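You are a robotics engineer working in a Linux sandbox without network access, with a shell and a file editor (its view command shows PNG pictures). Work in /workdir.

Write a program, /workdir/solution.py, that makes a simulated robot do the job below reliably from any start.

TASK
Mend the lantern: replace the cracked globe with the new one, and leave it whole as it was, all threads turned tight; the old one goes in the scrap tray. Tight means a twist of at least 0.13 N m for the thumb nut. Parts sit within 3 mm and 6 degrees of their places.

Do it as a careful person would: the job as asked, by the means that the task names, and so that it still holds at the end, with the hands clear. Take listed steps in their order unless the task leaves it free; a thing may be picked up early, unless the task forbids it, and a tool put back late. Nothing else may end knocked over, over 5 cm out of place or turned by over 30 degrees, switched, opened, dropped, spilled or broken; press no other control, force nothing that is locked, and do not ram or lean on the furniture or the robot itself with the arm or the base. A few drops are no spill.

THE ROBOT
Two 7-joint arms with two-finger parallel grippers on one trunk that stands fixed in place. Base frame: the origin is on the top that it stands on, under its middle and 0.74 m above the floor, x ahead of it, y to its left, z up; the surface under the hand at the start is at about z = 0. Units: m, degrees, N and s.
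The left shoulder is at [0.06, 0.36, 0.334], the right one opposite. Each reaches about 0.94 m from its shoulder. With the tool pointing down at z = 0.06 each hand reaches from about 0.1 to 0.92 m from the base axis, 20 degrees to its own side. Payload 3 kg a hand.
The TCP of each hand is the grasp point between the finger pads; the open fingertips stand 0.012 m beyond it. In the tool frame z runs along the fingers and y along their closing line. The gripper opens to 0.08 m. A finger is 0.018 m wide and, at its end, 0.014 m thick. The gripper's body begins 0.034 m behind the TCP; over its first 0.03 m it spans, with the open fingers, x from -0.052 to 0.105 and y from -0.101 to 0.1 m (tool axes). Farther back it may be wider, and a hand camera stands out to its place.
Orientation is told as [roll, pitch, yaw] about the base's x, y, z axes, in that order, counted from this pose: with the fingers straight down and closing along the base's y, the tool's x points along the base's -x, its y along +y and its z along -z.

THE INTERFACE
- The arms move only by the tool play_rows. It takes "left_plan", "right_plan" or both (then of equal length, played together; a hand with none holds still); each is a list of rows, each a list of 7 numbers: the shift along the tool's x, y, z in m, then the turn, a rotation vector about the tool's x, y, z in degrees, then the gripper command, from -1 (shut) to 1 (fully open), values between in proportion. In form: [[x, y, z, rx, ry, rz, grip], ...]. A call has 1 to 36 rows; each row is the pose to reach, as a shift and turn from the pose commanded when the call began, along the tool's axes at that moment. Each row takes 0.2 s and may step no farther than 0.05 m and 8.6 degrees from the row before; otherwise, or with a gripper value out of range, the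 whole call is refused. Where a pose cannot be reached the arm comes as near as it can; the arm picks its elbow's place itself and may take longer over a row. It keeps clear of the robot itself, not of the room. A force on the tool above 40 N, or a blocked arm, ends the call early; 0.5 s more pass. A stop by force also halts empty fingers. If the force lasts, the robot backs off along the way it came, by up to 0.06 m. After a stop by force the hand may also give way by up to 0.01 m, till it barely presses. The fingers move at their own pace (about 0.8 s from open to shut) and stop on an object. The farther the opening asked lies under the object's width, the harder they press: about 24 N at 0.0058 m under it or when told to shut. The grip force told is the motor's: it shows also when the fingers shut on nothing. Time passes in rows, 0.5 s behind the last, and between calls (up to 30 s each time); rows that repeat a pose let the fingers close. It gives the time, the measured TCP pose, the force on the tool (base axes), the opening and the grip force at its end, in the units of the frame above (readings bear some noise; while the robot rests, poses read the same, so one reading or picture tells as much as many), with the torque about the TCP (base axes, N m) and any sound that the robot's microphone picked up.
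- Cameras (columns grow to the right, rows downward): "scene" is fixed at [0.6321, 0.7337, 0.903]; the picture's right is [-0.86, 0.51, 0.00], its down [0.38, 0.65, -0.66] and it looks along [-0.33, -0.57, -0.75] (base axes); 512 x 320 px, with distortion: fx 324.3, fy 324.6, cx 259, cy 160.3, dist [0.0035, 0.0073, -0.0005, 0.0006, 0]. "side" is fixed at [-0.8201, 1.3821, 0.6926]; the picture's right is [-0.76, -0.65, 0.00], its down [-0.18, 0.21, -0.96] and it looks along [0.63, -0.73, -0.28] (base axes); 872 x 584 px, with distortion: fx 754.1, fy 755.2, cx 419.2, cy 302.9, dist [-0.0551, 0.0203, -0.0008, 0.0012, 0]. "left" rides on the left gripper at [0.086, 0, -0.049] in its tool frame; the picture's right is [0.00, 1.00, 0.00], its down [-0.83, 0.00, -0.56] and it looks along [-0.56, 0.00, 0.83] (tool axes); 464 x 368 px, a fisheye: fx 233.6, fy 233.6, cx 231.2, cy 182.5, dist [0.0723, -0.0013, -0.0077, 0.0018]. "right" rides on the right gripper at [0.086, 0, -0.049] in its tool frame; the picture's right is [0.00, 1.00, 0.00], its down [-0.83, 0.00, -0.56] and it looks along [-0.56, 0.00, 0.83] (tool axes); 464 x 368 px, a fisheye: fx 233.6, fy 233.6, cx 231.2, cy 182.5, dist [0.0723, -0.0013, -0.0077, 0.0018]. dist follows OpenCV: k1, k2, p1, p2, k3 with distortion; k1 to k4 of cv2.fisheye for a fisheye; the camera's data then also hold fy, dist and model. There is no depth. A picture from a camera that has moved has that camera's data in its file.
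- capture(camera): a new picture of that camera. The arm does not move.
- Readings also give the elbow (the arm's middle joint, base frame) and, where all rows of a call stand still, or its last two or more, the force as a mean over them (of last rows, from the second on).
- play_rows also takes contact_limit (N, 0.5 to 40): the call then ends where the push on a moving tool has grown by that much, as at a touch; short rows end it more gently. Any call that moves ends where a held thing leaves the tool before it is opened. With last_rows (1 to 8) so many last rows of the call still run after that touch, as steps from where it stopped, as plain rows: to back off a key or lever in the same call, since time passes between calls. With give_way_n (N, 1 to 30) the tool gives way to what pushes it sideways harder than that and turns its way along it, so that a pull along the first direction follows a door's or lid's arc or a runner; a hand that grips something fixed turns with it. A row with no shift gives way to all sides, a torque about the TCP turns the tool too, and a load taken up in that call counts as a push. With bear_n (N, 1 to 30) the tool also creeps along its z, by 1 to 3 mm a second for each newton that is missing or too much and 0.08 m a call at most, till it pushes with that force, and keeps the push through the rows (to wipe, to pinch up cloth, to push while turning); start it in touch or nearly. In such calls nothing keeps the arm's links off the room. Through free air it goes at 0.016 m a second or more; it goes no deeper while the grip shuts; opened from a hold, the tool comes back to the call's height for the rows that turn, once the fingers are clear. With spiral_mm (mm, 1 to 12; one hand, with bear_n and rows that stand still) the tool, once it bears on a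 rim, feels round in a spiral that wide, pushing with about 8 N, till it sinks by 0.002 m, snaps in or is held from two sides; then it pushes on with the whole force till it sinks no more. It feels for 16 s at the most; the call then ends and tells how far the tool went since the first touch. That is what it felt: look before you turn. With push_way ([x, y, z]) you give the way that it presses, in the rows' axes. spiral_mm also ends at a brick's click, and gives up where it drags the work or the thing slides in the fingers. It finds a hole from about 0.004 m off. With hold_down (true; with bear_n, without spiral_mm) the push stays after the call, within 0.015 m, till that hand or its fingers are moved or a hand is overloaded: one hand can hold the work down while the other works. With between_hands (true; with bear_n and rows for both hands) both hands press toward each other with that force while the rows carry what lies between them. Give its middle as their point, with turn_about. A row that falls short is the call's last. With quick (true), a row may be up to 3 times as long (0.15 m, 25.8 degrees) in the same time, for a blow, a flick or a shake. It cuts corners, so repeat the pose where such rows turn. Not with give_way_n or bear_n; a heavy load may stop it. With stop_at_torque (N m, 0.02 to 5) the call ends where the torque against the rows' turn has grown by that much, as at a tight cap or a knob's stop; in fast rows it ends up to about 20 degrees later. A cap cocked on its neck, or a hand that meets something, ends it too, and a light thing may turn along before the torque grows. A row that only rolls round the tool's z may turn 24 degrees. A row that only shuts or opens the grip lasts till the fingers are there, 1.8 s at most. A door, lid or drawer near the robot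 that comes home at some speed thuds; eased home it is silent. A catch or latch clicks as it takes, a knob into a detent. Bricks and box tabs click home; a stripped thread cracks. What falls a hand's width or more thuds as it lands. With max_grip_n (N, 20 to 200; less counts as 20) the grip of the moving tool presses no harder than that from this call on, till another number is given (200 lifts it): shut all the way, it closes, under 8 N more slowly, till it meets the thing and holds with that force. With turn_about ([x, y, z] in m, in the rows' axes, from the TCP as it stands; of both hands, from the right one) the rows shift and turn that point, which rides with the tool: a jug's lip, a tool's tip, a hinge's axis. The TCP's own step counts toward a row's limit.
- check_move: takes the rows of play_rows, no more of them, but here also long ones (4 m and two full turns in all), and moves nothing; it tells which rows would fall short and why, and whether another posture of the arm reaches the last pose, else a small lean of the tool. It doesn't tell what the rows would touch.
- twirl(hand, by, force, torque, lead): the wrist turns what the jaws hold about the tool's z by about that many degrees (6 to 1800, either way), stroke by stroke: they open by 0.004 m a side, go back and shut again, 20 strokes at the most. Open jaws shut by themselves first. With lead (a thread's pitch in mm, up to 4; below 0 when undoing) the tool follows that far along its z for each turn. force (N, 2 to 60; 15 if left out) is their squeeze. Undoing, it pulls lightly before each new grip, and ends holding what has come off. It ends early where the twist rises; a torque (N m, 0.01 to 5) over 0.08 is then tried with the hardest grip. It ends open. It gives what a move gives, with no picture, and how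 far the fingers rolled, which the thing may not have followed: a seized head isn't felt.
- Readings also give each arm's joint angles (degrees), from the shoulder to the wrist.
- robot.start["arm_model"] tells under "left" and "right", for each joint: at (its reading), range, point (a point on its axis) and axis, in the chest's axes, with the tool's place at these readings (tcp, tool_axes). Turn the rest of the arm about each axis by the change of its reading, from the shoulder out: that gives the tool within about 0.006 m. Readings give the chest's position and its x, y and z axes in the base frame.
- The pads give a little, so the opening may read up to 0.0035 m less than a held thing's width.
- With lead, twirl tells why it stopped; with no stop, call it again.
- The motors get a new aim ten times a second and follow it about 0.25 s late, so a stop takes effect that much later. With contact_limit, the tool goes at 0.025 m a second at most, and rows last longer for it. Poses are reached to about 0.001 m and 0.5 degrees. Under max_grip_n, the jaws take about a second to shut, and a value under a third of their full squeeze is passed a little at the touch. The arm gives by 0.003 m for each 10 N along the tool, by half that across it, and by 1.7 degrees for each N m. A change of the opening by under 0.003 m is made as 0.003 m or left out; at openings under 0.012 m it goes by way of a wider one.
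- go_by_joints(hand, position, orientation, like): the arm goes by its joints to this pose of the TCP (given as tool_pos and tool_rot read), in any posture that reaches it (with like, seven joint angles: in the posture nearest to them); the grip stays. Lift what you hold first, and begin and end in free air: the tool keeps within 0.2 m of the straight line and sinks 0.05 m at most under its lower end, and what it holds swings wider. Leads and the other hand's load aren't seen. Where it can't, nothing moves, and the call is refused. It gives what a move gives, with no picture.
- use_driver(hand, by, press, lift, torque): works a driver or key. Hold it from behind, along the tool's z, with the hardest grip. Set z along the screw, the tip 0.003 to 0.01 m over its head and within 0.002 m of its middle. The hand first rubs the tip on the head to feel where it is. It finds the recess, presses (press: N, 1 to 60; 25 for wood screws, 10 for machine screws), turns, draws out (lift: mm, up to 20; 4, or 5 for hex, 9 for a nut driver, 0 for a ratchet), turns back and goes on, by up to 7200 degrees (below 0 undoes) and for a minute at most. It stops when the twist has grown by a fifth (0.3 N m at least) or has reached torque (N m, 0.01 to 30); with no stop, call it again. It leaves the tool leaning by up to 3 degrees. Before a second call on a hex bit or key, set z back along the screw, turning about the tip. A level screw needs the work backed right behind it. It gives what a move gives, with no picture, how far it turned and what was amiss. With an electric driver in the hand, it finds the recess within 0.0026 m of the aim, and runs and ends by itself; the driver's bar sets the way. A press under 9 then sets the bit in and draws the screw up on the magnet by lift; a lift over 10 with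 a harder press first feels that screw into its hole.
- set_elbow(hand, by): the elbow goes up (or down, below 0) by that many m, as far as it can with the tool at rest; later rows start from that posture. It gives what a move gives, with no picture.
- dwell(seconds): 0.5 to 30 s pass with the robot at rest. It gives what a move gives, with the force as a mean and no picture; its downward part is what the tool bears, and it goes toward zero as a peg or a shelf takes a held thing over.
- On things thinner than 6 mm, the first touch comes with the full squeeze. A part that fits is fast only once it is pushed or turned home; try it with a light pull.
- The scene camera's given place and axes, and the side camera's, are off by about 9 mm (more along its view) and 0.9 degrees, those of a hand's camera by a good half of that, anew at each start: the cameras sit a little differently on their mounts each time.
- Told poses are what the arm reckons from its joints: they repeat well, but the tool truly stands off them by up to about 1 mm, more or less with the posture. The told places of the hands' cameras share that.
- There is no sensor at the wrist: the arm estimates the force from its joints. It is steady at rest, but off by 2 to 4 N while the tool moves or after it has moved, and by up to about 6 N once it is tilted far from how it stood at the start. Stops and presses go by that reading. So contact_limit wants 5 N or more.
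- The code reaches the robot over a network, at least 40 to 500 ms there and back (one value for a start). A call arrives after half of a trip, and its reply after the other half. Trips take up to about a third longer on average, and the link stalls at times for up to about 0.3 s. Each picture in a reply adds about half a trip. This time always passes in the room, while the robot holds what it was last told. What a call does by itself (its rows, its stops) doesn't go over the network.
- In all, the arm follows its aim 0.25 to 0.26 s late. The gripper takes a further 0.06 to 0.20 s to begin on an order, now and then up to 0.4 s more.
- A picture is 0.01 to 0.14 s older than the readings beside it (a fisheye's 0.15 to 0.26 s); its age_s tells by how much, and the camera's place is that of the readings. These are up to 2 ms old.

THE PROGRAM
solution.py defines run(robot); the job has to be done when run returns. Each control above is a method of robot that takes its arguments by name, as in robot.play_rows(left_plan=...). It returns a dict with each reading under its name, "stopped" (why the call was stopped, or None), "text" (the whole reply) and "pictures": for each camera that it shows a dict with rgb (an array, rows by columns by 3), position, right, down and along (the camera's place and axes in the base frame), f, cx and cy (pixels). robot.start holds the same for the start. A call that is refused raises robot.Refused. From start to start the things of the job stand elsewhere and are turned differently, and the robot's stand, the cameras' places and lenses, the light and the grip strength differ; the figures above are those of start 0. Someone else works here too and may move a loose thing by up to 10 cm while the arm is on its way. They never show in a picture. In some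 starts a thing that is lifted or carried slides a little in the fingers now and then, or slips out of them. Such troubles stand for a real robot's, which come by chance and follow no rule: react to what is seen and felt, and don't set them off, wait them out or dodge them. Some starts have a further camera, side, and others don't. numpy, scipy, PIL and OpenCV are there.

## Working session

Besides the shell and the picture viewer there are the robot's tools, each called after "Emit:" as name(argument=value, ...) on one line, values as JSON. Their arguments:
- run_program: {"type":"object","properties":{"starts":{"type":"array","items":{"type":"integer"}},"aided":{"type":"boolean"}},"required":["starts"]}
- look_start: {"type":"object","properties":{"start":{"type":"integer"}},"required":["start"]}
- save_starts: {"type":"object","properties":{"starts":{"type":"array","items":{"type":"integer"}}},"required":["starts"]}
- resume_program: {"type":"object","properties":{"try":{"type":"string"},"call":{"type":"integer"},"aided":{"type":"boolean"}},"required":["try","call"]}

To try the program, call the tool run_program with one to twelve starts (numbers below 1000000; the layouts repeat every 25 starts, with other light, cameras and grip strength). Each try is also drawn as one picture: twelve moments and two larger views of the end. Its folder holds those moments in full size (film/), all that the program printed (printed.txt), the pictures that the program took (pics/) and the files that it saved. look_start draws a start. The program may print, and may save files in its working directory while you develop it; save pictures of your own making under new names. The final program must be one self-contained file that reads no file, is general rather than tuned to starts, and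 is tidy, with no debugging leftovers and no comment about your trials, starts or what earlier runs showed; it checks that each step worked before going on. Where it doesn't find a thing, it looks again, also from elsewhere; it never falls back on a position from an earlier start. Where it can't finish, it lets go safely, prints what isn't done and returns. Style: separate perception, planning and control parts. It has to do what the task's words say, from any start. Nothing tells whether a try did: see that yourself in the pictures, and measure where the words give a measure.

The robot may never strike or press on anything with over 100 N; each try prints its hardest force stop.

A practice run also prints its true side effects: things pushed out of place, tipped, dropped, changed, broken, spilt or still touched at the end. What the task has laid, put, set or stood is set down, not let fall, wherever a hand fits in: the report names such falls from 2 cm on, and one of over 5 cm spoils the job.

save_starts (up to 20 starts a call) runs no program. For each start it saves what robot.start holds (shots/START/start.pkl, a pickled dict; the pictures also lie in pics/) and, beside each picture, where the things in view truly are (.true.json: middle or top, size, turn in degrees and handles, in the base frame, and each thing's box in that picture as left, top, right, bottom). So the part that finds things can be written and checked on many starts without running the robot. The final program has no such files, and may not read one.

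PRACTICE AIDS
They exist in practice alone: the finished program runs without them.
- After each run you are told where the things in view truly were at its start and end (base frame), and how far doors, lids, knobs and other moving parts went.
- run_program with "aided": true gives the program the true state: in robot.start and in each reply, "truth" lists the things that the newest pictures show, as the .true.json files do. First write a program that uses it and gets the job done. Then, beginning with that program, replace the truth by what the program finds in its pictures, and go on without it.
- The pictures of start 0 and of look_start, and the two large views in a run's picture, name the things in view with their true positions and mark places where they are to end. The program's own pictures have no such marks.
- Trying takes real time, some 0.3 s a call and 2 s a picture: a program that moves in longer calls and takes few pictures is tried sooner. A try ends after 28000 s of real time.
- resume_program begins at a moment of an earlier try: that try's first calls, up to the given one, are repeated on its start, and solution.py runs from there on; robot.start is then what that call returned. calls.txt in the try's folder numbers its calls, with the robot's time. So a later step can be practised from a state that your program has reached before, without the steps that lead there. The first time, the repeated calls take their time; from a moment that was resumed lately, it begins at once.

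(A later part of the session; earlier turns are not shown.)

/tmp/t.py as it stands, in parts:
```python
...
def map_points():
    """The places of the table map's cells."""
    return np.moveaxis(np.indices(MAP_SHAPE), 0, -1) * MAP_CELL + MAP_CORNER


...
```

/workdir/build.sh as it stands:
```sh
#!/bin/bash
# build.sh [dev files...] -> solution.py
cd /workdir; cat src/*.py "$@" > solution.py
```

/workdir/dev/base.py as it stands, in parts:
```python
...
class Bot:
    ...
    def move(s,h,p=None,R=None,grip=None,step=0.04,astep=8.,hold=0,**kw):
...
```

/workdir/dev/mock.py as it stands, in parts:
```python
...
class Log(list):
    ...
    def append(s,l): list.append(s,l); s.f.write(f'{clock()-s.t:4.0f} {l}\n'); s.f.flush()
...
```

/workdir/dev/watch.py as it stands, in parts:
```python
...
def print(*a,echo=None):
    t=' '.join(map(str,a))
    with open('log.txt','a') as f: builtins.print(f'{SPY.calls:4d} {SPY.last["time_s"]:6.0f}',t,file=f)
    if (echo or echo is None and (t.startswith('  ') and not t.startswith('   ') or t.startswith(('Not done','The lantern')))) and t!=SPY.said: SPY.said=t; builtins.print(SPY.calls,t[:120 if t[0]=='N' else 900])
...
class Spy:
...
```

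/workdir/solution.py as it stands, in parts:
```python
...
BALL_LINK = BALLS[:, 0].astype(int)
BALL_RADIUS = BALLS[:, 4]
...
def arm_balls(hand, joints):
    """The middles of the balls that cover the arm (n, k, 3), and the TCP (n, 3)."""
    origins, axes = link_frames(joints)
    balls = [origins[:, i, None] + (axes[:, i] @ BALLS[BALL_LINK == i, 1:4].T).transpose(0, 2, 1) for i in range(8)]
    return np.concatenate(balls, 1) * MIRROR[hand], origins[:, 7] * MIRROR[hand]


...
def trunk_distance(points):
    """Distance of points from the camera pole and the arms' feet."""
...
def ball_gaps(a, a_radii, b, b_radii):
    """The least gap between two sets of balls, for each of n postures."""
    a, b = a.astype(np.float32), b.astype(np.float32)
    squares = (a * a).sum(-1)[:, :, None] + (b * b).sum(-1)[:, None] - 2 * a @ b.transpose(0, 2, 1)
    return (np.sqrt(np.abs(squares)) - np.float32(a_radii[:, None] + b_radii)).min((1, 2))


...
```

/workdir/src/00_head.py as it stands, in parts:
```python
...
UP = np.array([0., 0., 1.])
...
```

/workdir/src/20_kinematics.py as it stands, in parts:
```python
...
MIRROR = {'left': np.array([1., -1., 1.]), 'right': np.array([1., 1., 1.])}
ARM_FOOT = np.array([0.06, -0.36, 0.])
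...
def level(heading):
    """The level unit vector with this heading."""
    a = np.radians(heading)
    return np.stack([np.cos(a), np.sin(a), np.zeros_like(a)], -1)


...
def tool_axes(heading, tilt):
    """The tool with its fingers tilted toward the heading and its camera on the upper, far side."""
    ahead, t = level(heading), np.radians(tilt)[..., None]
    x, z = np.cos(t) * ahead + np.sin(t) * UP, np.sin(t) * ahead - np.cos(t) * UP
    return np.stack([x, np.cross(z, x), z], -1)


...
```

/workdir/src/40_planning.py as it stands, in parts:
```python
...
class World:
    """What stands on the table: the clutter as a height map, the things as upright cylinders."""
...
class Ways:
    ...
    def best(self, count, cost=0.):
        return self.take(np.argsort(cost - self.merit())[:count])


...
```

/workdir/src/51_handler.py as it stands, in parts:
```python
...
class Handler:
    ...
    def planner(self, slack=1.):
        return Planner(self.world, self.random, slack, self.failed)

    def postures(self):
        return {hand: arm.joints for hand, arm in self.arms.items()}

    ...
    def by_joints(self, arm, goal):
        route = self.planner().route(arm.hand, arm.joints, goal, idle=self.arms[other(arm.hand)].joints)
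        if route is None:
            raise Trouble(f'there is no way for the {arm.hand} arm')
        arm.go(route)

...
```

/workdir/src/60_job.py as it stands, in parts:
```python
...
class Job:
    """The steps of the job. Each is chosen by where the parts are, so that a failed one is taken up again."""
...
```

Emit:
run_program(starts=[1060,1061,1062,1063,1064,1065,1066,1067,1068,1069,1070,1071])

```text
start 1060: the program ran to its end; ended at 1044 s after 668 calls; force stops 0; side effects: none; picture: runs/098_start1060/film.png
truly, at the start (base frame, m): lantern base middle [0.179, 0.098, 0.095], turned -153.0 degrees; new globe middle [0.131, -0.081, 0.035], turned -10.0 degrees; wire guard middle [0.181, 0.099, 0.101], turned -153.0 degrees; lantern hood middle [0.181, 0.099, 0.158], turned -153.0 degrees; thumb nut middle [0.181, 0.099, 0.186], turned -153.0 degrees; cracked globe middle [0.181, 0.099, 0.087], turned -153.0 degrees; lamp scrap top [0.218, -0.263, 0.004], turned -127.0 degrees; leaflet middle [0.588, 0.44, 0.133], turned -82.0 degrees; lamp cells box middle [0.65, -0.34, 0.035], turned -92.0 degrees; spare globes box middle [0.65, -0.1, 0.045], turned -89.0 degrees
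truly, at the end (base frame, m): lantern base middle [0.167, 0.117, 0.095], turned -145.0 degrees; new globe middle [0.169, 0.118, 0.087], turned -38.0 degrees; lantern reflector middle [0.169, 0.118, 0.125], turned -160.0 degrees; wire guard middle [0.169, 0.119, 0.1], turned -164.0 degrees; lantern hood middle [0.169, 0.118, 0.158], turned -147.0 degrees; thumb nut middle [0.169, 0.118, 0.186], turned 45.0 degrees; cracked globe middle [0.22, -0.263, 0.039], turned -86.0 degrees; lamp scrap top [0.218, -0.263, 0.004], turned -127.0 degrees
find the things and mend the lantern
undo the thumb nut
take off the thumb nut
take off the hood
take off the guard
take off the cracked globe
put on the new globe
put on the new globe
put on the reflector
put the cracked globe in the tray
put on the guard
put on the hood
put on the thumb nut
tighten the thumb nut
  the last strokes took a twist of 0.12 N m, the firmest 0.15 N m
The lantern is mended.

start 1061: the program ran to its end; ended at 949 s after 627 calls; force stops 0; side effects: none; picture: runs/098_start1061/film.png
truly, at the start (base frame, m): lantern base middle [0.325, -0.247, 0.095], turned -65.0 degrees; new globe middle [0.183, -0.146, 0.035], turned -74.0 degrees; wire guard middle [0.324, -0.244, 0.101], turned -65.0 degrees; lantern hood middle [0.324, -0.244, 0.158], turned -65.0 degrees; thumb nut middle [0.324, -0.244, 0.186], turned -65.0 degrees; cracked globe middle [0.324, -0.244, 0.087], turned -65.0 degrees; lamp scrap top [0.246, -0.45, 0.004], turned -85.0 degrees; leaflet middle [0.553, 0.024, 0.133], turned -88.0 degrees; scrap tray middle [0.246, -0.45, 0.018], turned -85.0 degrees; spare globes box middle [0.65, -0.4, 0.045], turned -89.0 degrees
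truly, at the end (base frame, m): lantern base middle [0.329, -0.237, 0.095], turned -71.0 degrees; new globe middle [0.328, -0.235, 0.087], turned -57.0 degrees; lantern reflector middle [0.328, -0.235, 0.125], turned -71.0 degrees; wire guard middle [0.329, -0.234, 0.1], turned -74.0 degrees; lantern hood middle [0.329, -0.234, 0.158], turned -65.0 degrees; thumb nut middle [0.328, -0.234, 0.186], turned 143.0 degrees; cracked globe middle [0.251, -0.451, 0.039], turned -16.0 degrees; lamp scrap top [0.246, -0.45, 0.004], turned -85.0 degrees; line spool middle [0.26, 0.92, 0.029], turned -90.0 degrees
find the things and mend the lantern
undo the thumb nut
take off the thumb nut
take off the hood
take off the guard
take off the cracked globe
put on the new globe
put on the reflector
put the cracked globe in the tray
put on the guard
put on the hood
put on the thumb nut
tighten the thumb nut
  the last strokes took a twist of 0.15 N m, the firmest 0.22 N m
The lantern is mended.

start 1062: the program ran to its end; ended at 1098 s after 671 calls; force stops 0; side effects: none; picture: runs/098_start1062/film.png
truly, at the start (base frame, m): lantern base middle [0.106, 0.137, 0.095], turned -134.0 degrees; new globe middle [0.173, -0.004, 0.035], turned 137.0 degrees; wire guard middle [0.108, 0.139, 0.101], turned -134.0 degrees; lantern hood middle [0.108, 0.139, 0.158], turned -134.0 degrees; thumb nut middle [0.108, 0.139, 0.186], turned -134.0 degrees; cracked globe middle [0.108, 0.139, 0.087], turned -134.0 degrees; lamp scrap top [0.16, -0.164, 0.004], turned -113.0 degrees; leaflet middle [0.511, 0.472, 0.133], turned -95.0 degrees; spare globes box middle [0.6, -0.05, 0.045], turned -89.0 degrees
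truly, at the end (base frame, m): lantern base middle [0.11, 0.132, 0.095], turned -135.0 degrees; new globe middle [0.112, 0.133, 0.087], turned 123.0 degrees; lantern reflector middle [0.112, 0.134, 0.125], turned -151.0 degrees; wire guard middle [0.112, 0.134, 0.1], turned -135.0 degrees; lantern hood middle [0.112, 0.134, 0.158], turned -131.0 degrees; thumb nut middle [0.112, 0.134, 0.186], turned 83.0 degrees; cracked globe middle [0.158, -0.16, 0.039], turned -152.0 degrees; lamp scrap top [0.16, -0.164, 0.004], turned -113.0 degrees
find the things and mend the lantern
undo the thumb nut
take off the thumb nut
take off the hood
take off the guard
take off the cracked globe
put on the new globe
put on the reflector
put the cracked globe in the tray
put on the guard
put on the hood
put on the thumb nut
tighten the thumb nut
  the last strokes took a twist of 0.15 N m, the firmest 0.23 N m
The lantern is mended.

start 1063: the program ran to its end; ended at 944 s after 507 calls; force stops 0; side effects: none; picture: runs/098_start1063/film.png
truly, at the start (base frame, m): lantern base middle [0.124, 0.085, 0.095], turned -126.0 degrees; new globe middle [0.211, 0.202, 0.035], turned -70.0 degrees; lantern reflector middle [0.126, 0.087, 0.126], turned -126.0 degrees; wire guard middle [0.126, 0.087, 0.101], turned -126.0 degrees; lantern hood middle [0.126, 0.087, 0.158], turned -126.0 degrees; thumb nut middle [0.126, 0.087, 0.186], turned -126.0 degrees; cracked globe middle [0.126, 0.087, 0.087], turned -126.0 degrees; lamp scrap top [0.17, -0.106, 0.004], turned -65.0 degrees; leaflet middle [0.409, 0.421, 0.133], turned -83.0 degrees; spare globes box middle [0.55, 0.0, 0.045], turned -89.0 degrees; lamp cells box middle [0.55, -0.24, 0.035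], turned -92.0 degrees
truly, at the end (base frame, m): lantern base middle [0.125, 0.092, 0.095], turned -90.0 degrees; new globe middle [0.126, 0.096, 0.087], turned -40.0 degrees; lantern reflector middle [0.18, -0.271, 0.074], turned -104.0 degrees; wire guard middle [0.33, -0.182, 0.048], turned -14.0 degrees; lantern hood middle [0.361, 0.0, 0.018], turned -88.0 degrees; thumb nut middle [0.271, 0.059, 0.01], turned 134.0 degrees; cracked globe middle [0.181, -0.271, 0.035], turned -105.0 degrees; lamp scrap top [0.17, -0.106, 0.004], turned -65.0 degrees
find the things and mend the lantern
undo the thumb nut
take off the thumb nut
take off the hood
take off the guard
take off the cracked globe
put on the new globe
put on the new globe
put on the reflector
  the fingers met something on their way to the reflector
put on the reflector
  the fingers met something on their way to the reflector
put on the reflector
  the fingers met something on their way to the reflector
put on the reflector
  the fingers met something on their way to the reflector
put on the reflector
  the fingers met something on their way to the reflector
put on the reflector
  the fingers met something on their way to the reflector
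put on the reflector
  the fingers met something on their way to the reflector
put on the reflector
  the fingers met something on their way to the reflector
put on the reflector
  the fingers met something on their way to the reflector
put on the reflector
  the fingers met something on their way to the reflector
put on the reflector
  the fingers met something on their way to the reflector
put on the reflector
  the fingers met something on their way to the reflector
put on the reflector
  the right arm did not get to its posture: it took another
put on the reflector
  the fingers met something on their way to the reflector
put on the reflector
  the fingers met something on their way to the reflector
Not done: put on the reflector; put the cracked globe in the tray; put on the guard; put on the hood; put on the thumb nut; tighten the thumb nut

start 1064: the program ran to its end; ended at 935 s after 614 calls; force stops 0; side effects: none; picture: runs/098_start1064/film.png
truly, at the start (base frame, m): lantern base middle [0.125, 0.143, 0.095], turned -97.0 degrees; new globe middle [0.141, -0.032, 0.035], turned -145.0 degrees; wire guard middle [0.125, 0.146, 0.101], turned -97.0 degrees; lantern hood middle [0.125, 0.146, 0.158], turned -97.0 degrees; thumb nut middle [0.125, 0.146, 0.186], turned -97.0 degrees; cracked globe middle [0.125, 0.146, 0.087], turned -97.0 degrees; lamp scrap top [0.255, -0.236, 0.004], turned -101.0 degrees; leaflet middle [0.444, 0.378, 0.133], turned -94.0 degrees
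truly, at the end (base frame, m): lantern base middle [0.124, 0.143, 0.095], turned -99.0 degrees; new globe middle [0.124, 0.145, 0.087], turned 179.0 degrees; lantern reflector middle [0.125, 0.146, 0.125], turned -133.0 degrees; wire guard middle [0.125, 0.146, 0.1], turned -112.0 degrees; lantern hood middle [0.125, 0.146, 0.158], turned -75.0 degrees; thumb nut middle [0.124, 0.145, 0.186], turned 94.0 degrees; cracked globe middle [0.253, -0.234, 0.039], turned -138.0 degrees; lamp scrap top [0.255, -0.236, 0.004], turned -101.0 degrees
find the things and mend the lantern
undo the thumb nut
take off the thumb nut
take off the hood
take off the guard
take off the cracked globe
put on the new globe
put on the reflector
put the cracked globe in the tray
put on the guard
put on the hood
put on the thumb nut
tighten the thumb nut
  the last strokes took a twist of 0.15 N m, the firmest 0.24 N m
The lantern is mended.

start 1065: the program ran to its end; ended at 1429 s after 826 calls; force stops 0; side effects: none; picture: runs/098_start1065/film.png
truly, at the start (base frame, m): lantern base middle [0.047, 0.186, 0.095], turned -103.0 degrees; new globe middle [0.225, 0.073, 0.035], turned 104.0 degrees; lantern reflector middle [0.048, 0.188, 0.126], turned -103.0 degrees; wire guard middle [0.048, 0.188, 0.101], turned -103.0 degrees; lantern hood middle [0.048, 0.188, 0.158], turned -103.0 degrees; thumb nut middle [0.048, 0.188, 0.186], turned -103.0 degrees; cracked globe middle [0.048, 0.188, 0.087], turned -103.0 degrees; lamp scrap top [0.13, -0.183, 0.004], turned -71.0 degrees; leaflet middle [0.467, 0.325, 0.133], turned -74.0 degrees; lamp cells box middle [0.55, -0.29, 0.035], turned -92.0 degrees
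truly, at the end (base frame, m): lantern base middle [0.043, 0.183, 0.095], turned -116.0 degrees; new globe middle [0.045, 0.185, 0.087], turned 107.0 degrees; lantern reflector middle [0.045, 0.186, 0.125], turned -117.0 degrees; wire guard middle [0.044, 0.186, 0.1], turned -116.0 degrees; lantern hood middle [0.045, 0.186, 0.158], turned -113.0 degrees; thumb nut middle [0.044, 0.186, 0.186], turned 68.0 degrees; cracked globe middle [0.127, -0.181, 0.039], turned -42.0 degrees; lamp scrap top [0.13, -0.183, 0.004], turned -71.0 degrees
find the things and mend the lantern
move the new globe aside
undo the thumb nut
take off the thumb nut
take off the hood
take off the guard
take off the cracked globe
put on the new globe
put on the reflector
put the cracked globe in the tray
put on the guard
put on the hood
put on the thumb nut
tighten the thumb nut
  the last strokes took a twist of 0.23 N m, the firmest 0.34 N m
The lantern is mended.

start 1066: the program ran to its end; ended at 969 s after 635 calls; force stops 0; side effects: none; picture: runs/098_start1066/film.png
truly, at the start (base frame, m): lantern base middle [0.131, -0.125, 0.095], turned -84.0 degrees; new globe middle [0.358, -0.354, 0.035], turned 97.0 degrees; wire guard middle [0.131, -0.122, 0.101], turned -84.0 degrees; lantern hood middle [0.131, -0.122, 0.158], turned -84.0 degrees; thumb nut middle [0.131, -0.122, 0.186], turned -84.0 degrees; cracked globe middle [0.131, -0.122, 0.087], turned -84.0 degrees; lamp scrap top [0.143, -0.551, 0.004], turned -125.0 degrees; leaflet middle [0.504, 0.167, 0.133], turned -71.0 degrees; spare globes box middle [0.65, -0.4, 0.045], turned -89.0 degrees
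truly, at the end (base frame, m): lantern base middle [0.138, -0.11, 0.095], turned -92.0 degrees; new globe middle [0.139, -0.107, 0.087], turned 58.0 degrees; lantern reflector middle [0.138, -0.107, 0.125], turned -140.0 degrees; wire guard middle [0.138, -0.107, 0.1], turned -94.0 degrees; lantern hood middle [0.138, -0.107, 0.158], turned -94.0 degrees; thumb nut middle [0.138, -0.107, 0.186], turned 83.0 degrees; cracked globe middle [0.148, -0.548, 0.039], turned -144.0 degrees; lamp scrap top [0.143, -0.551, 0.004], turned -125.0 degrees; line spool middle [0.26, 0.92, 0.029], turned -90.0 degrees; scrap tray middle [0.143, -0.551, 0.018], turned -125.0 degrees
find the things and mend the lantern
undo the thumb nut
take off the thumb nut
take off the hood
take off the guard
take off the cracked globe
put on the new globe
put on the reflector
put the cracked globe in the tray
put on the guard
put on the hood
put on the thumb nut
tighten the thumb nut
  the last strokes took a twist of 0.17 N m, the firmest 0.29 N m
The lantern is mended.

start 1067: the program ran to its end; ended at 1147 s after 631 calls; force stops 0; side effects: none; picture: runs/098_start1067/film.png
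truly, at the start (base frame, m): lantern base middle [0.191, 0.092, 0.095], turned -56.0 degrees; new globe middle [0.217, 0.228, 0.035], turned -72.0 degrees; lantern reflector middle [0.189, 0.094, 0.126], turned -56.0 degrees; wire guard middle [0.189, 0.094, 0.101], turned -56.0 degrees; lantern hood middle [0.189, 0.094, 0.158], turned -56.0 degrees; thumb nut middle [0.189, 0.094, 0.186], turned -56.0 degrees; cracked globe middle [0.189, 0.094, 0.087], turned -56.0 degrees; lamp scrap top [0.16, -0.065, 0.004], turned -173.0 degrees; leaflet middle [0.437, 0.522, 0.133], turned -70.0 degrees; spare globes box middle [0.6, -0.05, 0.045], turned -89.0 degrees
truly, at the end (base frame, m): lantern base middle [0.186, 0.117, 0.095], turned -77.0 degrees; new globe middle [0.185, 0.119, 0.087], turned -110.0 degrees; lantern reflector middle [0.185, 0.119, 0.125], turned -124.0 degrees; wire guard middle [0.185, 0.119, 0.1], turned -83.0 degrees; lantern hood middle [0.185, 0.119, 0.158], turned -81.0 degrees; thumb nut middle [0.185, 0.119, 0.186], turned 152.0 degrees; cracked globe middle [0.159, -0.069, 0.039], turned -162.0 degrees; lamp scrap top [0.16, -0.065, 0.004], turned -173.0 degrees
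find the things and mend the lantern
undo the thumb nut
take off the thumb nut
take off the hood
take off the guard
take off the cracked globe
put on the new globe
put on the reflector
put the cracked globe in the tray
put on the guard
put on the hood
put on the thumb nut
tighten the thumb nut
  the last strokes took a twist of 0.16 N m, the firmest 0.25 N m
The lantern is mended.

start 1068: the program ran to its end; ended at 1176 s after 816 calls; force stops 0; side effects: none; picture: runs/098_start1068/film.png
truly, at the start (base frame, m): lantern base middle [0.17, 0.196, 0.095], turned -94.0 degrees; new globe middle [0.029, 0.105, 0.035], turned -114.0 degrees; wire guard middle [0.17, 0.199, 0.101], turned -94.0 degrees; lantern hood middle [0.17, 0.199, 0.158], turned -94.0 degrees; thumb nut middle [0.17, 0.199, 0.186], turned -94.0 degrees; cracked globe middle [0.17, 0.199, 0.087], turned -94.0 degrees; lamp scrap top [0.142, -0.061, 0.004], turned -105.0 degrees; leaflet middle [0.432, 0.428, 0.133], turned -109.0 degrees; spare globes box middle [0.55, -0.1, 0.045], turned -89.0 degrees
truly, at the end (base frame, m): lantern base middle [0.158, 0.209, 0.095], turned -92.0 degrees; new globe middle [0.158, 0.212, 0.087], turned 89.0 degrees; wire guard middle [0.158, 0.212, 0.1], turned -99.0 degrees; lantern hood middle [0.158, 0.211, 0.158], turned -86.0 degrees; thumb nut middle [0.158, 0.211, 0.186], turned 64.0 degrees; cracked globe middle [0.135, -0.06, 0.039], turned -83.0 degrees; lamp scrap top [0.142, -0.061, 0.004], turned -105.0 degrees
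find the things and mend the lantern
undo the thumb nut
take off the thumb nut
take off the hood
take off the guard
take off the cracked globe
put on the new globe
put on the new globe
put on the reflector
put the cracked globe in the tray
put on the guard
put on the hood
put on the thumb nut
tighten the thumb nut
  the last strokes took a twist of 0.16 N m, the firmest 0.24 N m
The lantern is mended.

start 1069: the program ran to its end; ended at 1578 s after 904 calls; force stops 0; side effects: none; picture: runs/098_start1069/film.png
truly, at the start (base frame, m): lantern base middle [0.097, 0.191, 0.095], turned -74.0 degrees; new globe middle [0.201, 0.206, 0.035], turned -13.0 degrees; wire guard middle [0.096, 0.194, 0.101], turned -74.0 degrees; lantern hood middle [0.096, 0.194, 0.158], turned -74.0 degrees; thumb nut middle [0.096, 0.194, 0.186], turned -74.0 degrees; cracked globe middle [0.096, 0.194, 0.087], turned -74.0 degrees; lamp scrap top [0.108, -0.139, 0.004], turned -116.0 degrees; spare globes box middle [0.55, -0.05, 0.045], turned -89.0 degrees; leaflet middle [0.421, 0.51, 0.133], turned -90.0 degrees; lamp cells box middle [0.55, -0.29, 0.035], turned -92.0 degrees
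truly, at the end (base frame, m): lantern base middle [0.104, 0.208, 0.095], turned -93.0 degrees; new globe middle [0.104, 0.211, 0.087], turned -42.0 degrees; lantern reflector middle [0.104, 0.211, 0.125], turned -94.0 degrees; wire guard middle [0.104, 0.211, 0.101], turned -92.0 degrees; lantern hood middle [0.104, 0.211, 0.158], turned -94.0 degrees; thumb nut middle [0.104, 0.211, 0.186], turned 142.0 degrees; cracked globe middle [0.106, -0.136, 0.039], turned -19.0 degrees; lamp scrap top [0.108, -0.139, 0.004], turned -116.0 degrees
find the things and mend the lantern
undo the thumb nut
take off the thumb nut
take off the hood
take off the guard
take off the cracked globe
put on the new globe
put on the reflector
put the cracked globe in the tray
put on the guard
put on the hood
put on the thumb nut
tighten the thumb nut
  the last strokes took a twist of 0.15 N m, the firmest 0.26 N m
The lantern is mended.

start 1070: the program ran to its end; ended at 1072 s after 676 calls; force stops 0; side effects: none; picture: runs/098_start1070/film.png
truly, at the start (base frame, m): lantern base middle [0.303, -0.281, 0.095], turned -64.0 degrees; new globe middle [0.118, -0.146, 0.035], turned -10.0 degrees; lantern reflector middle [0.302, -0.279, 0.126], turned -64.0 degrees; wire guard middle [0.302, -0.279, 0.101], turned -64.0 degrees; lantern hood middle [0.302, -0.279, 0.158], turned -64.0 degrees; thumb nut middle [0.302, -0.279, 0.186], turned -64.0 degrees; cracked globe middle [0.302, -0.279, 0.087], turned -64.0 degrees; lamp scrap top [0.142, -0.536, 0.004], turned -91.0 degrees; leaflet middle [0.594, 0.073, 0.133], turned -78.0 degrees; scrap tray middle [0.142, -0.536, 0.018], turned -91.0 degrees; spare globes box middle [0.65, -0.4, 0.045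], turned -89.0 degrees
truly, at the end (base frame, m): lantern base middle [0.292, -0.283, 0.095], turned -83.0 degrees; new globe middle [0.292, -0.28, 0.087], turned -15.0 degrees; lantern reflector middle [0.292, -0.28, 0.125], turned -69.0 degrees; wire guard middle [0.292, -0.28, 0.1], turned -84.0 degrees; lantern hood middle [0.292, -0.28, 0.158], turned -84.0 degrees; thumb nut middle [0.292, -0.28, 0.186], turned 85.0 degrees; cracked globe middle [0.144, -0.533, 0.039], turned -50.0 degrees; lamp scrap top [0.142, -0.536, 0.004], turned -91.0 degrees; line spool middle [0.26, 0.92, 0.029], turned -90.0 degrees
find the things and mend the lantern
undo the thumb nut
take off the thumb nut
take off the hood
take off the guard
take off the cracked globe
put on the new globe
put on the reflector
put the cracked globe in the tray
put on the guard
put on the hood
put on the thumb nut
tighten the thumb nut
  the last strokes took a twist of 0.16 N m, the firmest 0.18 N m
The lantern is mended.

start 1071: the program ran to its end; ended at 1091 s after 778 calls; force stops 0; side effects: none; picture: runs/098_start1071/film.png
truly, at the start (base frame, m): lantern base middle [0.108, -0.189, 0.095], turned -111.0 degrees; new globe middle [0.242, -0.384, 0.035], turned -29.0 degrees; lantern reflector middle [0.109, -0.186, 0.126], turned -111.0 degrees; wire guard middle [0.109, -0.186, 0.101], turned -111.0 degrees; lantern hood middle [0.109, -0.186, 0.158], turned -111.0 degrees; thumb nut middle [0.109, -0.186, 0.186], turned -111.0 degrees; cracked globe middle [0.109, -0.186, 0.087], turned -111.0 degrees; lamp scrap top [0.26, -0.557, 0.004], turned -110.0 degrees; leaflet middle [0.558, 0.109, 0.133], turned -83.0 degrees; spare globes box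 middle [0.65, -0.4, 0.045], turned -89.0 degrees; scrap tray middle [0.26, -0.557, 0.018], turned -110.0 degrees; lamp cells box middle [0.65, -0.64, 0.035], turned -92.0 degrees
truly, at the end (base frame, m): lantern base middle [0.101, -0.203, 0.095], turned -135.0 degrees; new globe middle [0.103, -0.201, 0.087], turned -56.0 degrees; lantern reflector middle [0.103, -0.201, 0.125], turned -123.0 degrees; wire guard middle [0.103, -0.201, 0.101], turned -135.0 degrees; lantern hood middle [0.103, -0.201, 0.158], turned 135.0 degrees; thumb nut middle [0.103, -0.201, 0.186], turned 66.0 degrees; cracked globe middle [0.262, -0.558, 0.039], turned -77.0 degrees; lamp scrap top [0.26, -0.557, 0.004], turned -110.0 degrees
find the things and mend the lantern
undo the thumb nut
take off the thumb nut
take off the hood
take off the guard
take off the cracked globe
put on the new globe
put on the reflector
put the cracked globe in the tray
put on the guard
put on the hood
put on the thumb nut
tighten the thumb nut
  the last strokes took a twist of 0.21 N m, the firmest 0.26 N m
The lantern is mended.
```

```bash
cd /workdir; ls runs/098_start1063 runs/098_start1063/pics | head -20; ls runs/098_start1063/pics | tail -70 | tr '\n' ' '; sed -n 375,420p runs/098_start1063/calls.txt | cut -c1-220
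```

```text
runs/098_start1063:
calls.txt
film
film.png
pics
printed.txt
solution.py

runs/098_start1063/pics:
000_left.json
000_left.png
000_right.json
000_right.png
000_scene.json
000_scene.png
000_side.json
000_side.png
007_right.json
007_right.png
011_right.json
416_right.json 416_right.png 420_right.json 420_right.png 422_right.json 422_right.png 429_right.json 429_right.png 431_right.json 431_right.png 435_right.json 435_right.png 437_right.json 437_right.png 445_right.json 445_right.png 447_right.json 447_right.png 451_right.json 451_right.png 453_right.json 453_right.png 460_right.json 460_right.png 462_right.json 462_right.png 468_right.json 468_right.png 470_right.json 470_right.png 477_right.json 477_right.png 479_right.json 479_right.png 483_right.json 483_right.png 485_right.json 485_right.png 492_right.json 492_right.png 494_right.json 494_right.png 498_right.json 498_right.png 500_right.json 500_right.png 507_right.json 507_right.png 509_right.json 509_right.png 515_right.json 515_right.png 517_right.json 517_right.png 528_right.json 528_right.png 530_right.json 530_right.png 535_right.json 535_right.png 537_right.json 537_right.png 544_right.json 544_right.png 546_right.json 546_right.png 550_right.json 550_right.png 552_right.json 552_right.png 375 702.0 s play_rows
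376 702.5 s capture
377 704.0 s play_rows
378 706.9 s play_rows
379 707.8 s play_rows
380 711.2 s go_by_joints
381 712.8 s go_by_joints
382 714.3 s go_by_joints
383 714.8 s capture
384 716.5 s play_rows
385 716.9 s capture
386 718.7 s play_rows
387 720.5 s go_by_joints
388 722.2 s go_by_joints
389 722.7 s capture
390 724.6 s play_rows
391 725.1 s capture
392 726.4 s play_rows
393 729.3 s play_rows
394 731.8 s play_rows
395 735.9 s go_by_joints
396 737.4 s go_by_joints
397 738.8 s go_by_joints
398 739.3 s capture
399 740.9 s play_rows
400 741.4 s capture
401 743.1 s play_rows
402 744.9 s go_by_joints
403 746.6 s go_by_joints
404 747.1 s capture
405 749.0 s play_rows
406 749.5 s capture
407 750.9 s play_rows
408 753.8 s play_rows
409 755.0 s play_rows
410 758.7 s go_by_joints
411 760.7 s go_by_joints
412 762.5 s go_by_joints
413 763.0 s capture
414 764.5 s play_rows
415 765.0 s capture
416 766.6 s play_rows
417 768.5 s go_by_joints
418 770.1 s go_by_joints
419 771.5 s go_by_joints
420 772.0 s capture
```

View /workdir/runs/098_start1063/film.png

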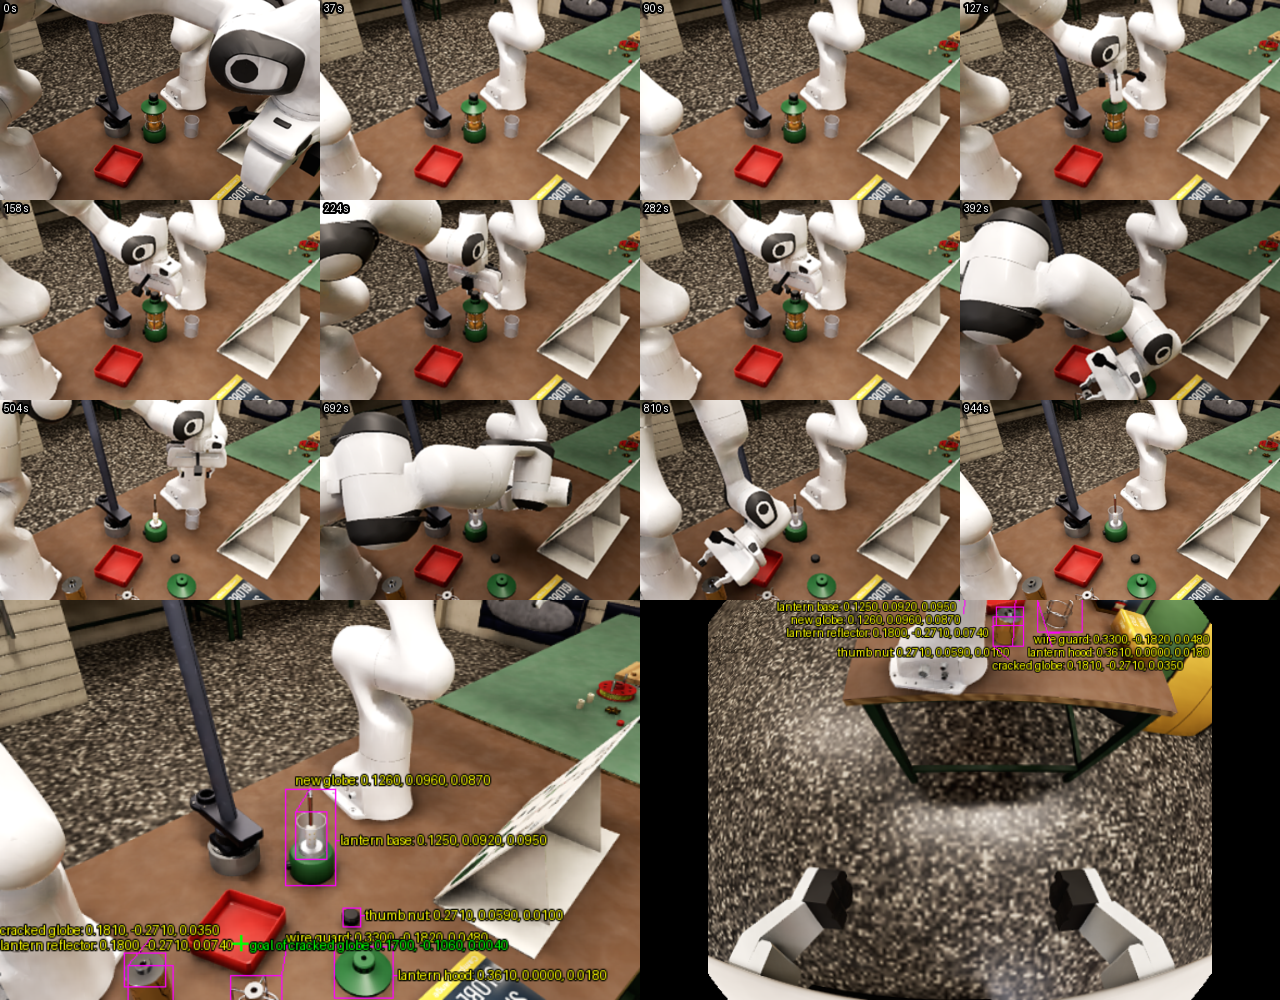

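```bash
cd /workdir; sed -n 340,378p runs/098_start1063/calls.txt | tr '\n' ';'; cat dev/watch.py | head -60; cat > dev/e95.py <<'E'
def run(robot):
    builtins.print(robot.start['stopped'],'||',robot.start['text'][-900:].replace('\n',' '))
E
./build.sh dev/watch.py dev/e95.py
```

```text
340 641.4 s go_by_joints;341 643.2 s go_by_joints;342 643.7 s capture;343 645.6 s play_rows;344 646.1 s capture;345 647.4 s play_rows;346 650.3 s play_rows;347 657.1 s play_rows;348 661.0 s go_by_joints;349 662.8 s go_by_joints;350 664.7 s go_by_joints;351 666.5 s go_by_joints;352 668.4 s go_by_joints;353 670.2 s go_by_joints;354 670.7 s capture;355 672.3 s play_rows;356 672.8 s capture;357 674.5 s play_rows;358 676.2 s go_by_joints;359 678.0 s go_by_joints;360 678.5 s capture;361 680.4 s play_rows;362 680.9 s capture;363 682.2 s play_rows;364 685.2 s play_rows;365 686.3 s play_rows;366 690.0 s go_by_joints;367 692.0 s go_by_joints;368 692.5 s capture;369 694.3 s play_rows;370 694.8 s capture;371 696.6 s play_rows;372 698.1 s go_by_joints;373 699.6 s go_by_joints;374 700.1 s capture;375 702.0 s play_rows;376 702.5 s capture;377 704.0 s play_rows;378 706.9 s play_rows;# dev harness: the real program, with a log that compares its estimates with the truth (when aided)
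import pickle,builtins,traceback
SPY=None
def print(*a,echo=None):
    t=' '.join(map(str,a))
    with open('log.txt','a') as f: builtins.print(f'{SPY.calls:4d} {SPY.last["time_s"]:6.0f}',t,file=f)
    if (echo or echo is None and (t.startswith('  ') and not t.startswith('   ') or t.startswith(('Not done','The lantern')))) and t!=SPY.said: SPY.said=t; builtins.print(SPY.calls,t[:120 if t[0]=='N' else 900])
NAMES={'thumb nut':'thumb nut','hood':'lantern hood','guard':'wire guard','reflector':'lantern reflector','new globe':'new globe','cracked globe':'cracked globe','lantern':'lantern base','rod':'lantern base','tray':'scrap tray'}
class Spy:
    def __init__(s,robot):
        s.r=robot; s.Refused=robot.Refused; s.start=s.last=robot.start; s.truth={}; s.seen=set(); s.n=s.calls=0; s.job=None; s.file=s.said=''; s.note(robot.start)
    def note(s,rep):
        t=rep.get('truth')
        if t:
            t=t['things'] if isinstance(t,dict) else t; s.seen={x['name'] for x in t}
            for x in t: s.truth[x['name']]=x
            if 'lamp scrap' in s.truth: s.truth['scrap tray']=dict(centre=s.truth['lamp scrap']['top'])
    def __getattr__(s,name):
        def f(**kw):
            s.calls+=1; rep=getattr(s.r,name)(**kw); s.note(rep)
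            if rep.get('stopped'): print('      [stop]',name,rep['stopped'][:110])
            if rep.get('heard'): print('      [heard]',rep['heard'])
            if name=='capture':
                c=kw['camera']; s.n+=1; fs=[x.name for x in traceback.extract_stack()]; H=s.job.handler
                tag=next((t for t,k in(('survey','look_round'),('seek','look_down'),('held','right_load'),('lift','draw_off'),('left','leave'),('look','approach'),('stroke','wind_up'),('base','close_in')) if k in fs),'x')
                s.file=f'p{s.n:03d}_{c[0]}_{tag}'; pic=rep['pictures'][c]; cv2.imwrite(s.file+'.png',pic['rgb'][:,:,::-1])
                meta=dict(feet={k.name:v for k,v in H.world.feet.items()},part=H.load and H.load.part.name,load=H.load and {k.name:v+H.load.foot() for k,v in H.load.stack.items()})
                pickle.dump(dict(pic={k:v for k,v in pic.items() if k!='rgb'},truth=dict(s.truth),seen=s.seen,hand=c,meta=meta,read={k:v for k,v in s.last.items() if k not in('pictures','truth','text','arm_model')}),open(s.file+'.pkl','wb'))
                for p,g in H.world.feet.items():
                    f=true_foot(p); t=s.truth.get(NAMES[p.name],{})
                    if f is not None and NAMES[p.name] in s.seen and p is not ROD and (np.linalg.norm(f-g)>(.012 if p is TRAY else .007) or t.get('tilt',0)>2): print('      [truth]',s.file,p.name,'off',mm(f-g),'tilt',t.get('tilt'))
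            else: s.last=rep
            return rep
        return f
def mm(v): return (np.asarray(v)*1e3).round(1).tolist()
def true_foot(part):
    t=SPY.truth.get(NAMES[part.name])
    if t is None: return None
    c=np.array(t['centre'],float)
    if part is TRAY: return c*LEVEL
    if part in(LANTERN,ROD):
        a=np.radians(t['yaw']); return np.array([c[0]-.003*np.cos(a),c[1]-.003*np.sin(a),0])
    return c-part.height/2*UP
def wrap(cls,name,after,before=None):
    old=getattr(cls,name)
    def new(s,*a,**k):
        b=before and before(s,*a,**k); r=old(s,*a,**k); after(s,r,b,*a,**k); return r
    setattr(cls,name,new)
def yaws():
    T=SPY.truth
    return f"base {T['lantern base']['yaw']} nut {T['thumb nut']['yaw']} rel {(T['thumb nut']['yaw']-T['lantern base']['yaw'])%360} z {T['thumb nut']['centre'][2]}" if 'thumb nut' in T and 'lantern base' in T else ''
_find=Sight.find
def find(views,stack,shifts,others=(),grain='fine'):
    r=_find(views,stack,shifts,others,grain); p=min(stack,key=lambda p:stack[p][2]); f=true_foot(p); top=max(stack,key=lambda q:stack[q][2]+q.height*(q is not ROD))
    print('      find',SPY.file,p.name,len(stack),*(['NONE'] if r is None else ['shift',mm(r),'q',match(views,stack,r[None],grain)[0].round(2),'top',match(views,stack,r[None],grain,top)[0].round(2),'err',f is not None and mm((stack[p]+r-f)[:2])])); return r
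Sight.find=staticmethod(find)
_hold=Sight.hold
def hold(view,stack):
    r=_hold(view,stack); p=next(iter(stack)); f=true_foot(p)
    print('      hold',SPY.file,p.name,mm(r[0]),'lean',round(r[1],1),'true',f is not None and (mm(f-stack[p]),SPY.truth[NAMES[p.name]]['tilt'])); return r
```

Emit:
resume_program(try="098_start1063", call=393, aided=true)

```text
start 1063: the program ran to its end; ended at 729 s after 0 calls; force stops 0; side effects: none; picture: runs/099_start1063/film.png
truly, at the start (base frame, m): lantern base middle [0.124, 0.085, 0.095], turned -126.0 degrees; new globe middle [0.211, 0.202, 0.035], turned -70.0 degrees; lantern reflector middle [0.126, 0.087, 0.126], turned -126.0 degrees; wire guard middle [0.126, 0.087, 0.101], turned -126.0 degrees; lantern hood middle [0.126, 0.087, 0.158], turned -126.0 degrees; thumb nut middle [0.126, 0.087, 0.186], turned -126.0 degrees; cracked globe middle [0.126, 0.087, 0.087], turned -126.0 degrees; lamp scrap top [0.17, -0.106, 0.004], turned -65.0 degrees; leaflet middle [0.409, 0.421, 0.133], turned -83.0 degrees; spare globes box middle [0.55, 0.0, 0.045], turned -89.0 degrees; lamp cells box middle [0.55, -0.24, 0.035], turned -92.0 degrees
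truly, at the end (base frame, m): lantern base middle [0.125, 0.092, 0.095], turned -90.0 degrees; new globe middle [0.126, 0.096, 0.087], turned -40.0 degrees; lantern reflector middle [0.18, -0.271, 0.074], turned -104.0 degrees; wire guard middle [0.33, -0.182, 0.048], turned -14.0 degrees; lantern hood middle [0.361, 0.0, 0.018], turned -88.0 degrees; thumb nut middle [0.271, 0.059, 0.01], turned 134.0 degrees; cracked globe middle [0.181, -0.271, 0.035], turned -105.0 degrees; scrap tray middle [0.17, -0.106, 0.018], turned -65.0 degrees; lamp cells box middle [0.55, -0.24, 0.035], turned -92.0 degrees
None || time_s: 729.3 left_tool_pos: [0.0566, 0.8025, 0.3693] left_tool_rot: [-3.3, 45.7, 88.0] left_contact_force: [0.3, -0.8, -1.3] left_torque: [0.15, 0.0, 0.19] left_opening: 0.08 left_grip_force: 0.1 left_joint angles: [-99.2, 10.9, 8.8, 99.0, 0.4, 115.9, -0.4] left_elbow: [0.0499, 0.4999, 0.6291] right_tool_pos: [0.1802, -0.2646, 0.0911] right_tool_rot: [0.3, 75.1, 90.3] right_contact_force: [0.2, 2.5, -0.1] right_torque: [-0.57, 0.08, 0.07] right_opening: 0.0796 right_grip_force: 0.1 right_joint angles: [49.5, 20.2, 15.1, 155.4, -26.9, 81.9, 2.3] right_elbow: [0.1629, -0.206, 0.6031] right hand out of reach, approached as far as the arm can: row 11 (row 11: the arm would meet the robot's body; short by 0.006 m and 0.0 degrees) right joints allow a turn about the tool's z of: [120.0, 0.0] chest position: [0.0, -0.0, 0.334] chest axes: [[1.0, 0.0, 0.0], [0.0, 1.0, 0.0], [0.0, 0.0, 1.0]]
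```

```bash
cd /workdir; ./build.sh; python3 - <<'E'
from solution import *
for j in ([49.5, 20.2, 15.1, 155.4, -26.9, 81.9, 2.3],[27.0, 55.6, 61.8, 122.4, -69.9, 51.0, -181.5]):
    j=np.array(j)
    b,t=arm_balls('right',j); b=b[0]
    d=trunk_distance(b)-BALL_RADIUS
    print(t)
    for i in np.argsort(d)[2:9]: print(i,BALL_LINK[i],b[i].round(3),BALL_RADIUS[i],d[i].round(4))
    print('own',ball_gaps(b[None,23:],BALL_RADIUS[23:],b[None,:9],BALL_RADIUS[:9]))
E
grep -l check_move dev/*.py | tr '\n' ' '; ls dev | tail -40 | tr '\n' ' '
```

```text
[[ 0.18015363 -0.26472019  0.09108285]]
48 7 [ 0.133 -0.267  0.091] 0.013 0.0136
49 7 [ 0.118 -0.245  0.096] 0.016 0.0206
41 7 [ 0.109 -0.203  0.108] 0.034 0.0387
39 7 [ 0.144 -0.203  0.108] 0.034 0.0523
43 7 [ 0.18  -0.233  0.189] 0.024 0.0612
42 7 [ 0.109 -0.178  0.114] 0.034 0.0629
2 0 [ 0.083 -0.379  0.294] 0.06 0.064
own [0.06148193]
[[0.05948785 0.1799094  0.052522  ]]
42 7 [0.11  0.23  0.143] 0.034 0.0131
41 7 [0.11  0.23  0.117] 0.034 0.0131
43 7 [-0.001  0.241  0.108] 0.024 0.0179
40 7 [0.085 0.205 0.143] 0.034 0.0306
39 7 [0.085 0.205 0.117] 0.034 0.0306
49 7 [0.103 0.224 0.073] 0.016 0.0351
44 7 [0.024 0.215 0.132] 0.018 0.039
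own [0.22400412]
dev/devlib.py dev/e1.py dev/e13.py dev/e14.py dev/e93.py prof.py pv.py rebuild.py rng.py roll7.py runbench.sh runlie.sh s1.py shapes0.py sub.py sum.sh t_col.py t_fall.py t_find.py t_find2.py t_held.py t_map.py t_map0.py t_mount.py t_paper.py t_reg.py t_ring.py t_ring2.py t_shape.py t_top.py terms.py tight.py tt.py tw.pkl tw.py tw2.py v73.sh vis0.py w2.py w3.py walk.py watch.py wayd.py z.py zoom.py 
```

```bash
cd /workdir; cat dev/e93.py; grep -n -A12 check_move dev/e14.py | head -40
```

```text
# how near does the robot let a tilted hand come to an arm's foot? (check_move only)
def run(robot):
    global SPY
    SPY=Spy(robot); J=SPY.job=Job(SPY); H=J.handler; H.survey()
    for hand,foot,a,tilt,z in (('left','right',45,55,.052),('left','right',70,55,.052),('left','right',20,55,.052),('right','right',60,55,.052),('left','right',45,45,.03),('left','right',45,35,.052)):
        arm=H.arms[hand]; F=ARM_FOOT*MIRROR[foot]; hd=a+180.
        w=H.planner(.5).postures(hand,[F+.16*level(a)+z*UP],[hd],tilt,300,skip=list(H.world.feet))
        w=w.follow(w['point']*LEVEL+.26*UP,skip=list(H.world.feet)).best(1)
        if not len(w): print('  none',hand,a,tilt); continue
        H.travel(arm,w['joints'][0]); o,ax=arm.aim
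        rs=np.arange(.16,.085,-.005); rows=[[*(ax.T@(F+r*level(a)+z*UP-o)),0,0,0,1] for r in rs]
        rep=robot.check_move(**{hand+'_plan':np.round(rows,5).tolist()})
        j=arm.joints[None]; cl=[]
        for zz in np.linspace(.26,z,8): j=solve_ik(hand,j,(F+.16*level(a)+zz*UP)[None],ax[None],6)[0]
        for r in rs[::2]: j=solve_ik(hand,j,(F+r*level(a)+z*UP)[None],ax[None],6)[0]; cl.append((int(r*1000+.5),int(H.world.clearance(hand,j,skip=list(H.world.feet))[0]*1000)))
        print(' ',hand,foot,a,tilt,cl,rep['text'][:330],echo=True)
17:                out.append(dict(q=arm.joints,P=P,text=robot.check_move(right_plan=np.round(rows,6).tolist())['text']))
18-    pickle.dump(out,open('guard.pkl','wb')); print(len(out),out[0]['text'][:500])
```

```bash
cd /workdir; cat > dev/e96.py <<'E'
# map the robot's guard round the arms' feet and the post (check_move only)
import re
def run(robot):
    global SPY
    SPY=Spy(robot); J=SPY.job=Job(SPY); H=J.handler; arm=H.arms['right']; arm.tilt=75.
    arm.move(arm.point+[0,.03,0.02]); arm.move(np.r_[arm.point[:2],.36])
    unknown=np.zeros(map_points().shape[:2],bool); H.world=World(.25*(np.linalg.norm(map_points()-[.3,0,0],axis=-1)<.3),~unknown)
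    rng=np.random.default_rng(1); out=[]
    for k in range(30):
        F=[ARM_FOOT,ARM_FOOT*MIRROR['left'],ARM_FOOT][k%3]; s=np.sign(-F[1]); a=s*rng.uniform(0,100) if k%3<2 else rng.uniform(-80,30)
        tilt=rng.choice([0,0,20,40,75,75,75]); hd=a+180+rng.uniform(-90,90) if tilt>30 else rng.uniform(0,360)
        p0=F+.27*level(a)+.36*UP
        w=H.planner(.5).postures('right',[p0],[hd],tilt,200).best(1)
        if not len(w): continue
        try: H.by_joints(arm,w['joints'][0])
        except Trouble as t: builtins.print(t); continue
        o,ax=arm.aim
        for i in range(25):
            a2=a+rng.uniform(-20,20); z=rng.uniform(.01 if tilt<30 else .05,.2); A=tool_axes(hd+rng.uniform(-35,35),float(tilt)); rv=Rotation.from_matrix(ax.T@A).as_rotvec(degrees=True)
            P=[F+.26*level(a2)+z*UP,F+.06*level(a2)+z*UP]
            text=robot.check_move(right_plan=np.round([[*(ax.T@(p-o)),*rv,1] for p in P],5).tolist())['text']
            out.append(dict(q=arm.joints,o=o,ax=ax,A=A,P=P,text=text,tilt=tilt,F=F))
    pickle.dump(out,open('guard.pkl','wb')); builtins.print(len(out),[x['text'][:300] for x in out[:3]])
E
./build.sh dev/watch.py dev/e96.py
```

```text
(no output)
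```

Emit:
resume_program(try="098_start1063", call=393, aided=true)

```text
start 1063: the program ran to its end; ended at 1107 s after 797 calls; force stops 0; side effects: none; picture: runs/100_start1063/film.png
truly, at the start (base frame, m): lantern base middle [0.124, 0.085, 0.095], turned -126.0 degrees; new globe middle [0.211, 0.202, 0.035], turned -70.0 degrees; lantern reflector middle [0.126, 0.087, 0.126], turned -126.0 degrees; wire guard middle [0.126, 0.087, 0.101], turned -126.0 degrees; lantern hood middle [0.126, 0.087, 0.158], turned -126.0 degrees; thumb nut middle [0.126, 0.087, 0.186], turned -126.0 degrees; cracked globe middle [0.126, 0.087, 0.087], turned -126.0 degrees; lamp scrap top [0.17, -0.106, 0.004], turned -65.0 degrees; leaflet middle [0.409, 0.421, 0.133], turned -83.0 degrees; spare globes box middle [0.55, 0.0, 0.045], turned -89.0 degrees; lamp cells box middle [0.55, -0.24, 0.035], turned -92.0 degrees
truly, at the end (base frame, m): lantern base middle [0.125, 0.092, 0.095], turned -90.0 degrees; new globe middle [0.126, 0.096, 0.087], turned -40.0 degrees; lantern reflector middle [0.18, -0.271, 0.074], turned -104.0 degrees; wire guard middle [0.33, -0.182, 0.048], turned -14.0 degrees; lantern hood middle [0.361, 0.0, 0.018], turned -88.0 degrees; thumb nut middle [0.271, 0.059, 0.01], turned 134.0 degrees; cracked globe middle [0.181, -0.271, 0.035], turned -105.0 degrees; lamp scrap top [0.17, -0.106, 0.004], turned -65.0 degrees
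the right arm did not get to its posture: it took another
675 ["right hand would fall short: row 2 (row 2: the arm would meet the robot's body; short by 0.134 m and 0.0 degrees; no clear posture reaches the last pose from here)", "right hand would fall short: row 2 (row 2: the arm would meet the robot's body; short by 0.11 m and 0.0 degrees; no clear posture reaches the last pose from here)", "right hand would fall short: row 2 (row 2: the arm would meet the robot's body; short by 0.08 m and 0.0 degrees; no clear posture reaches the last pose from here)"]
```

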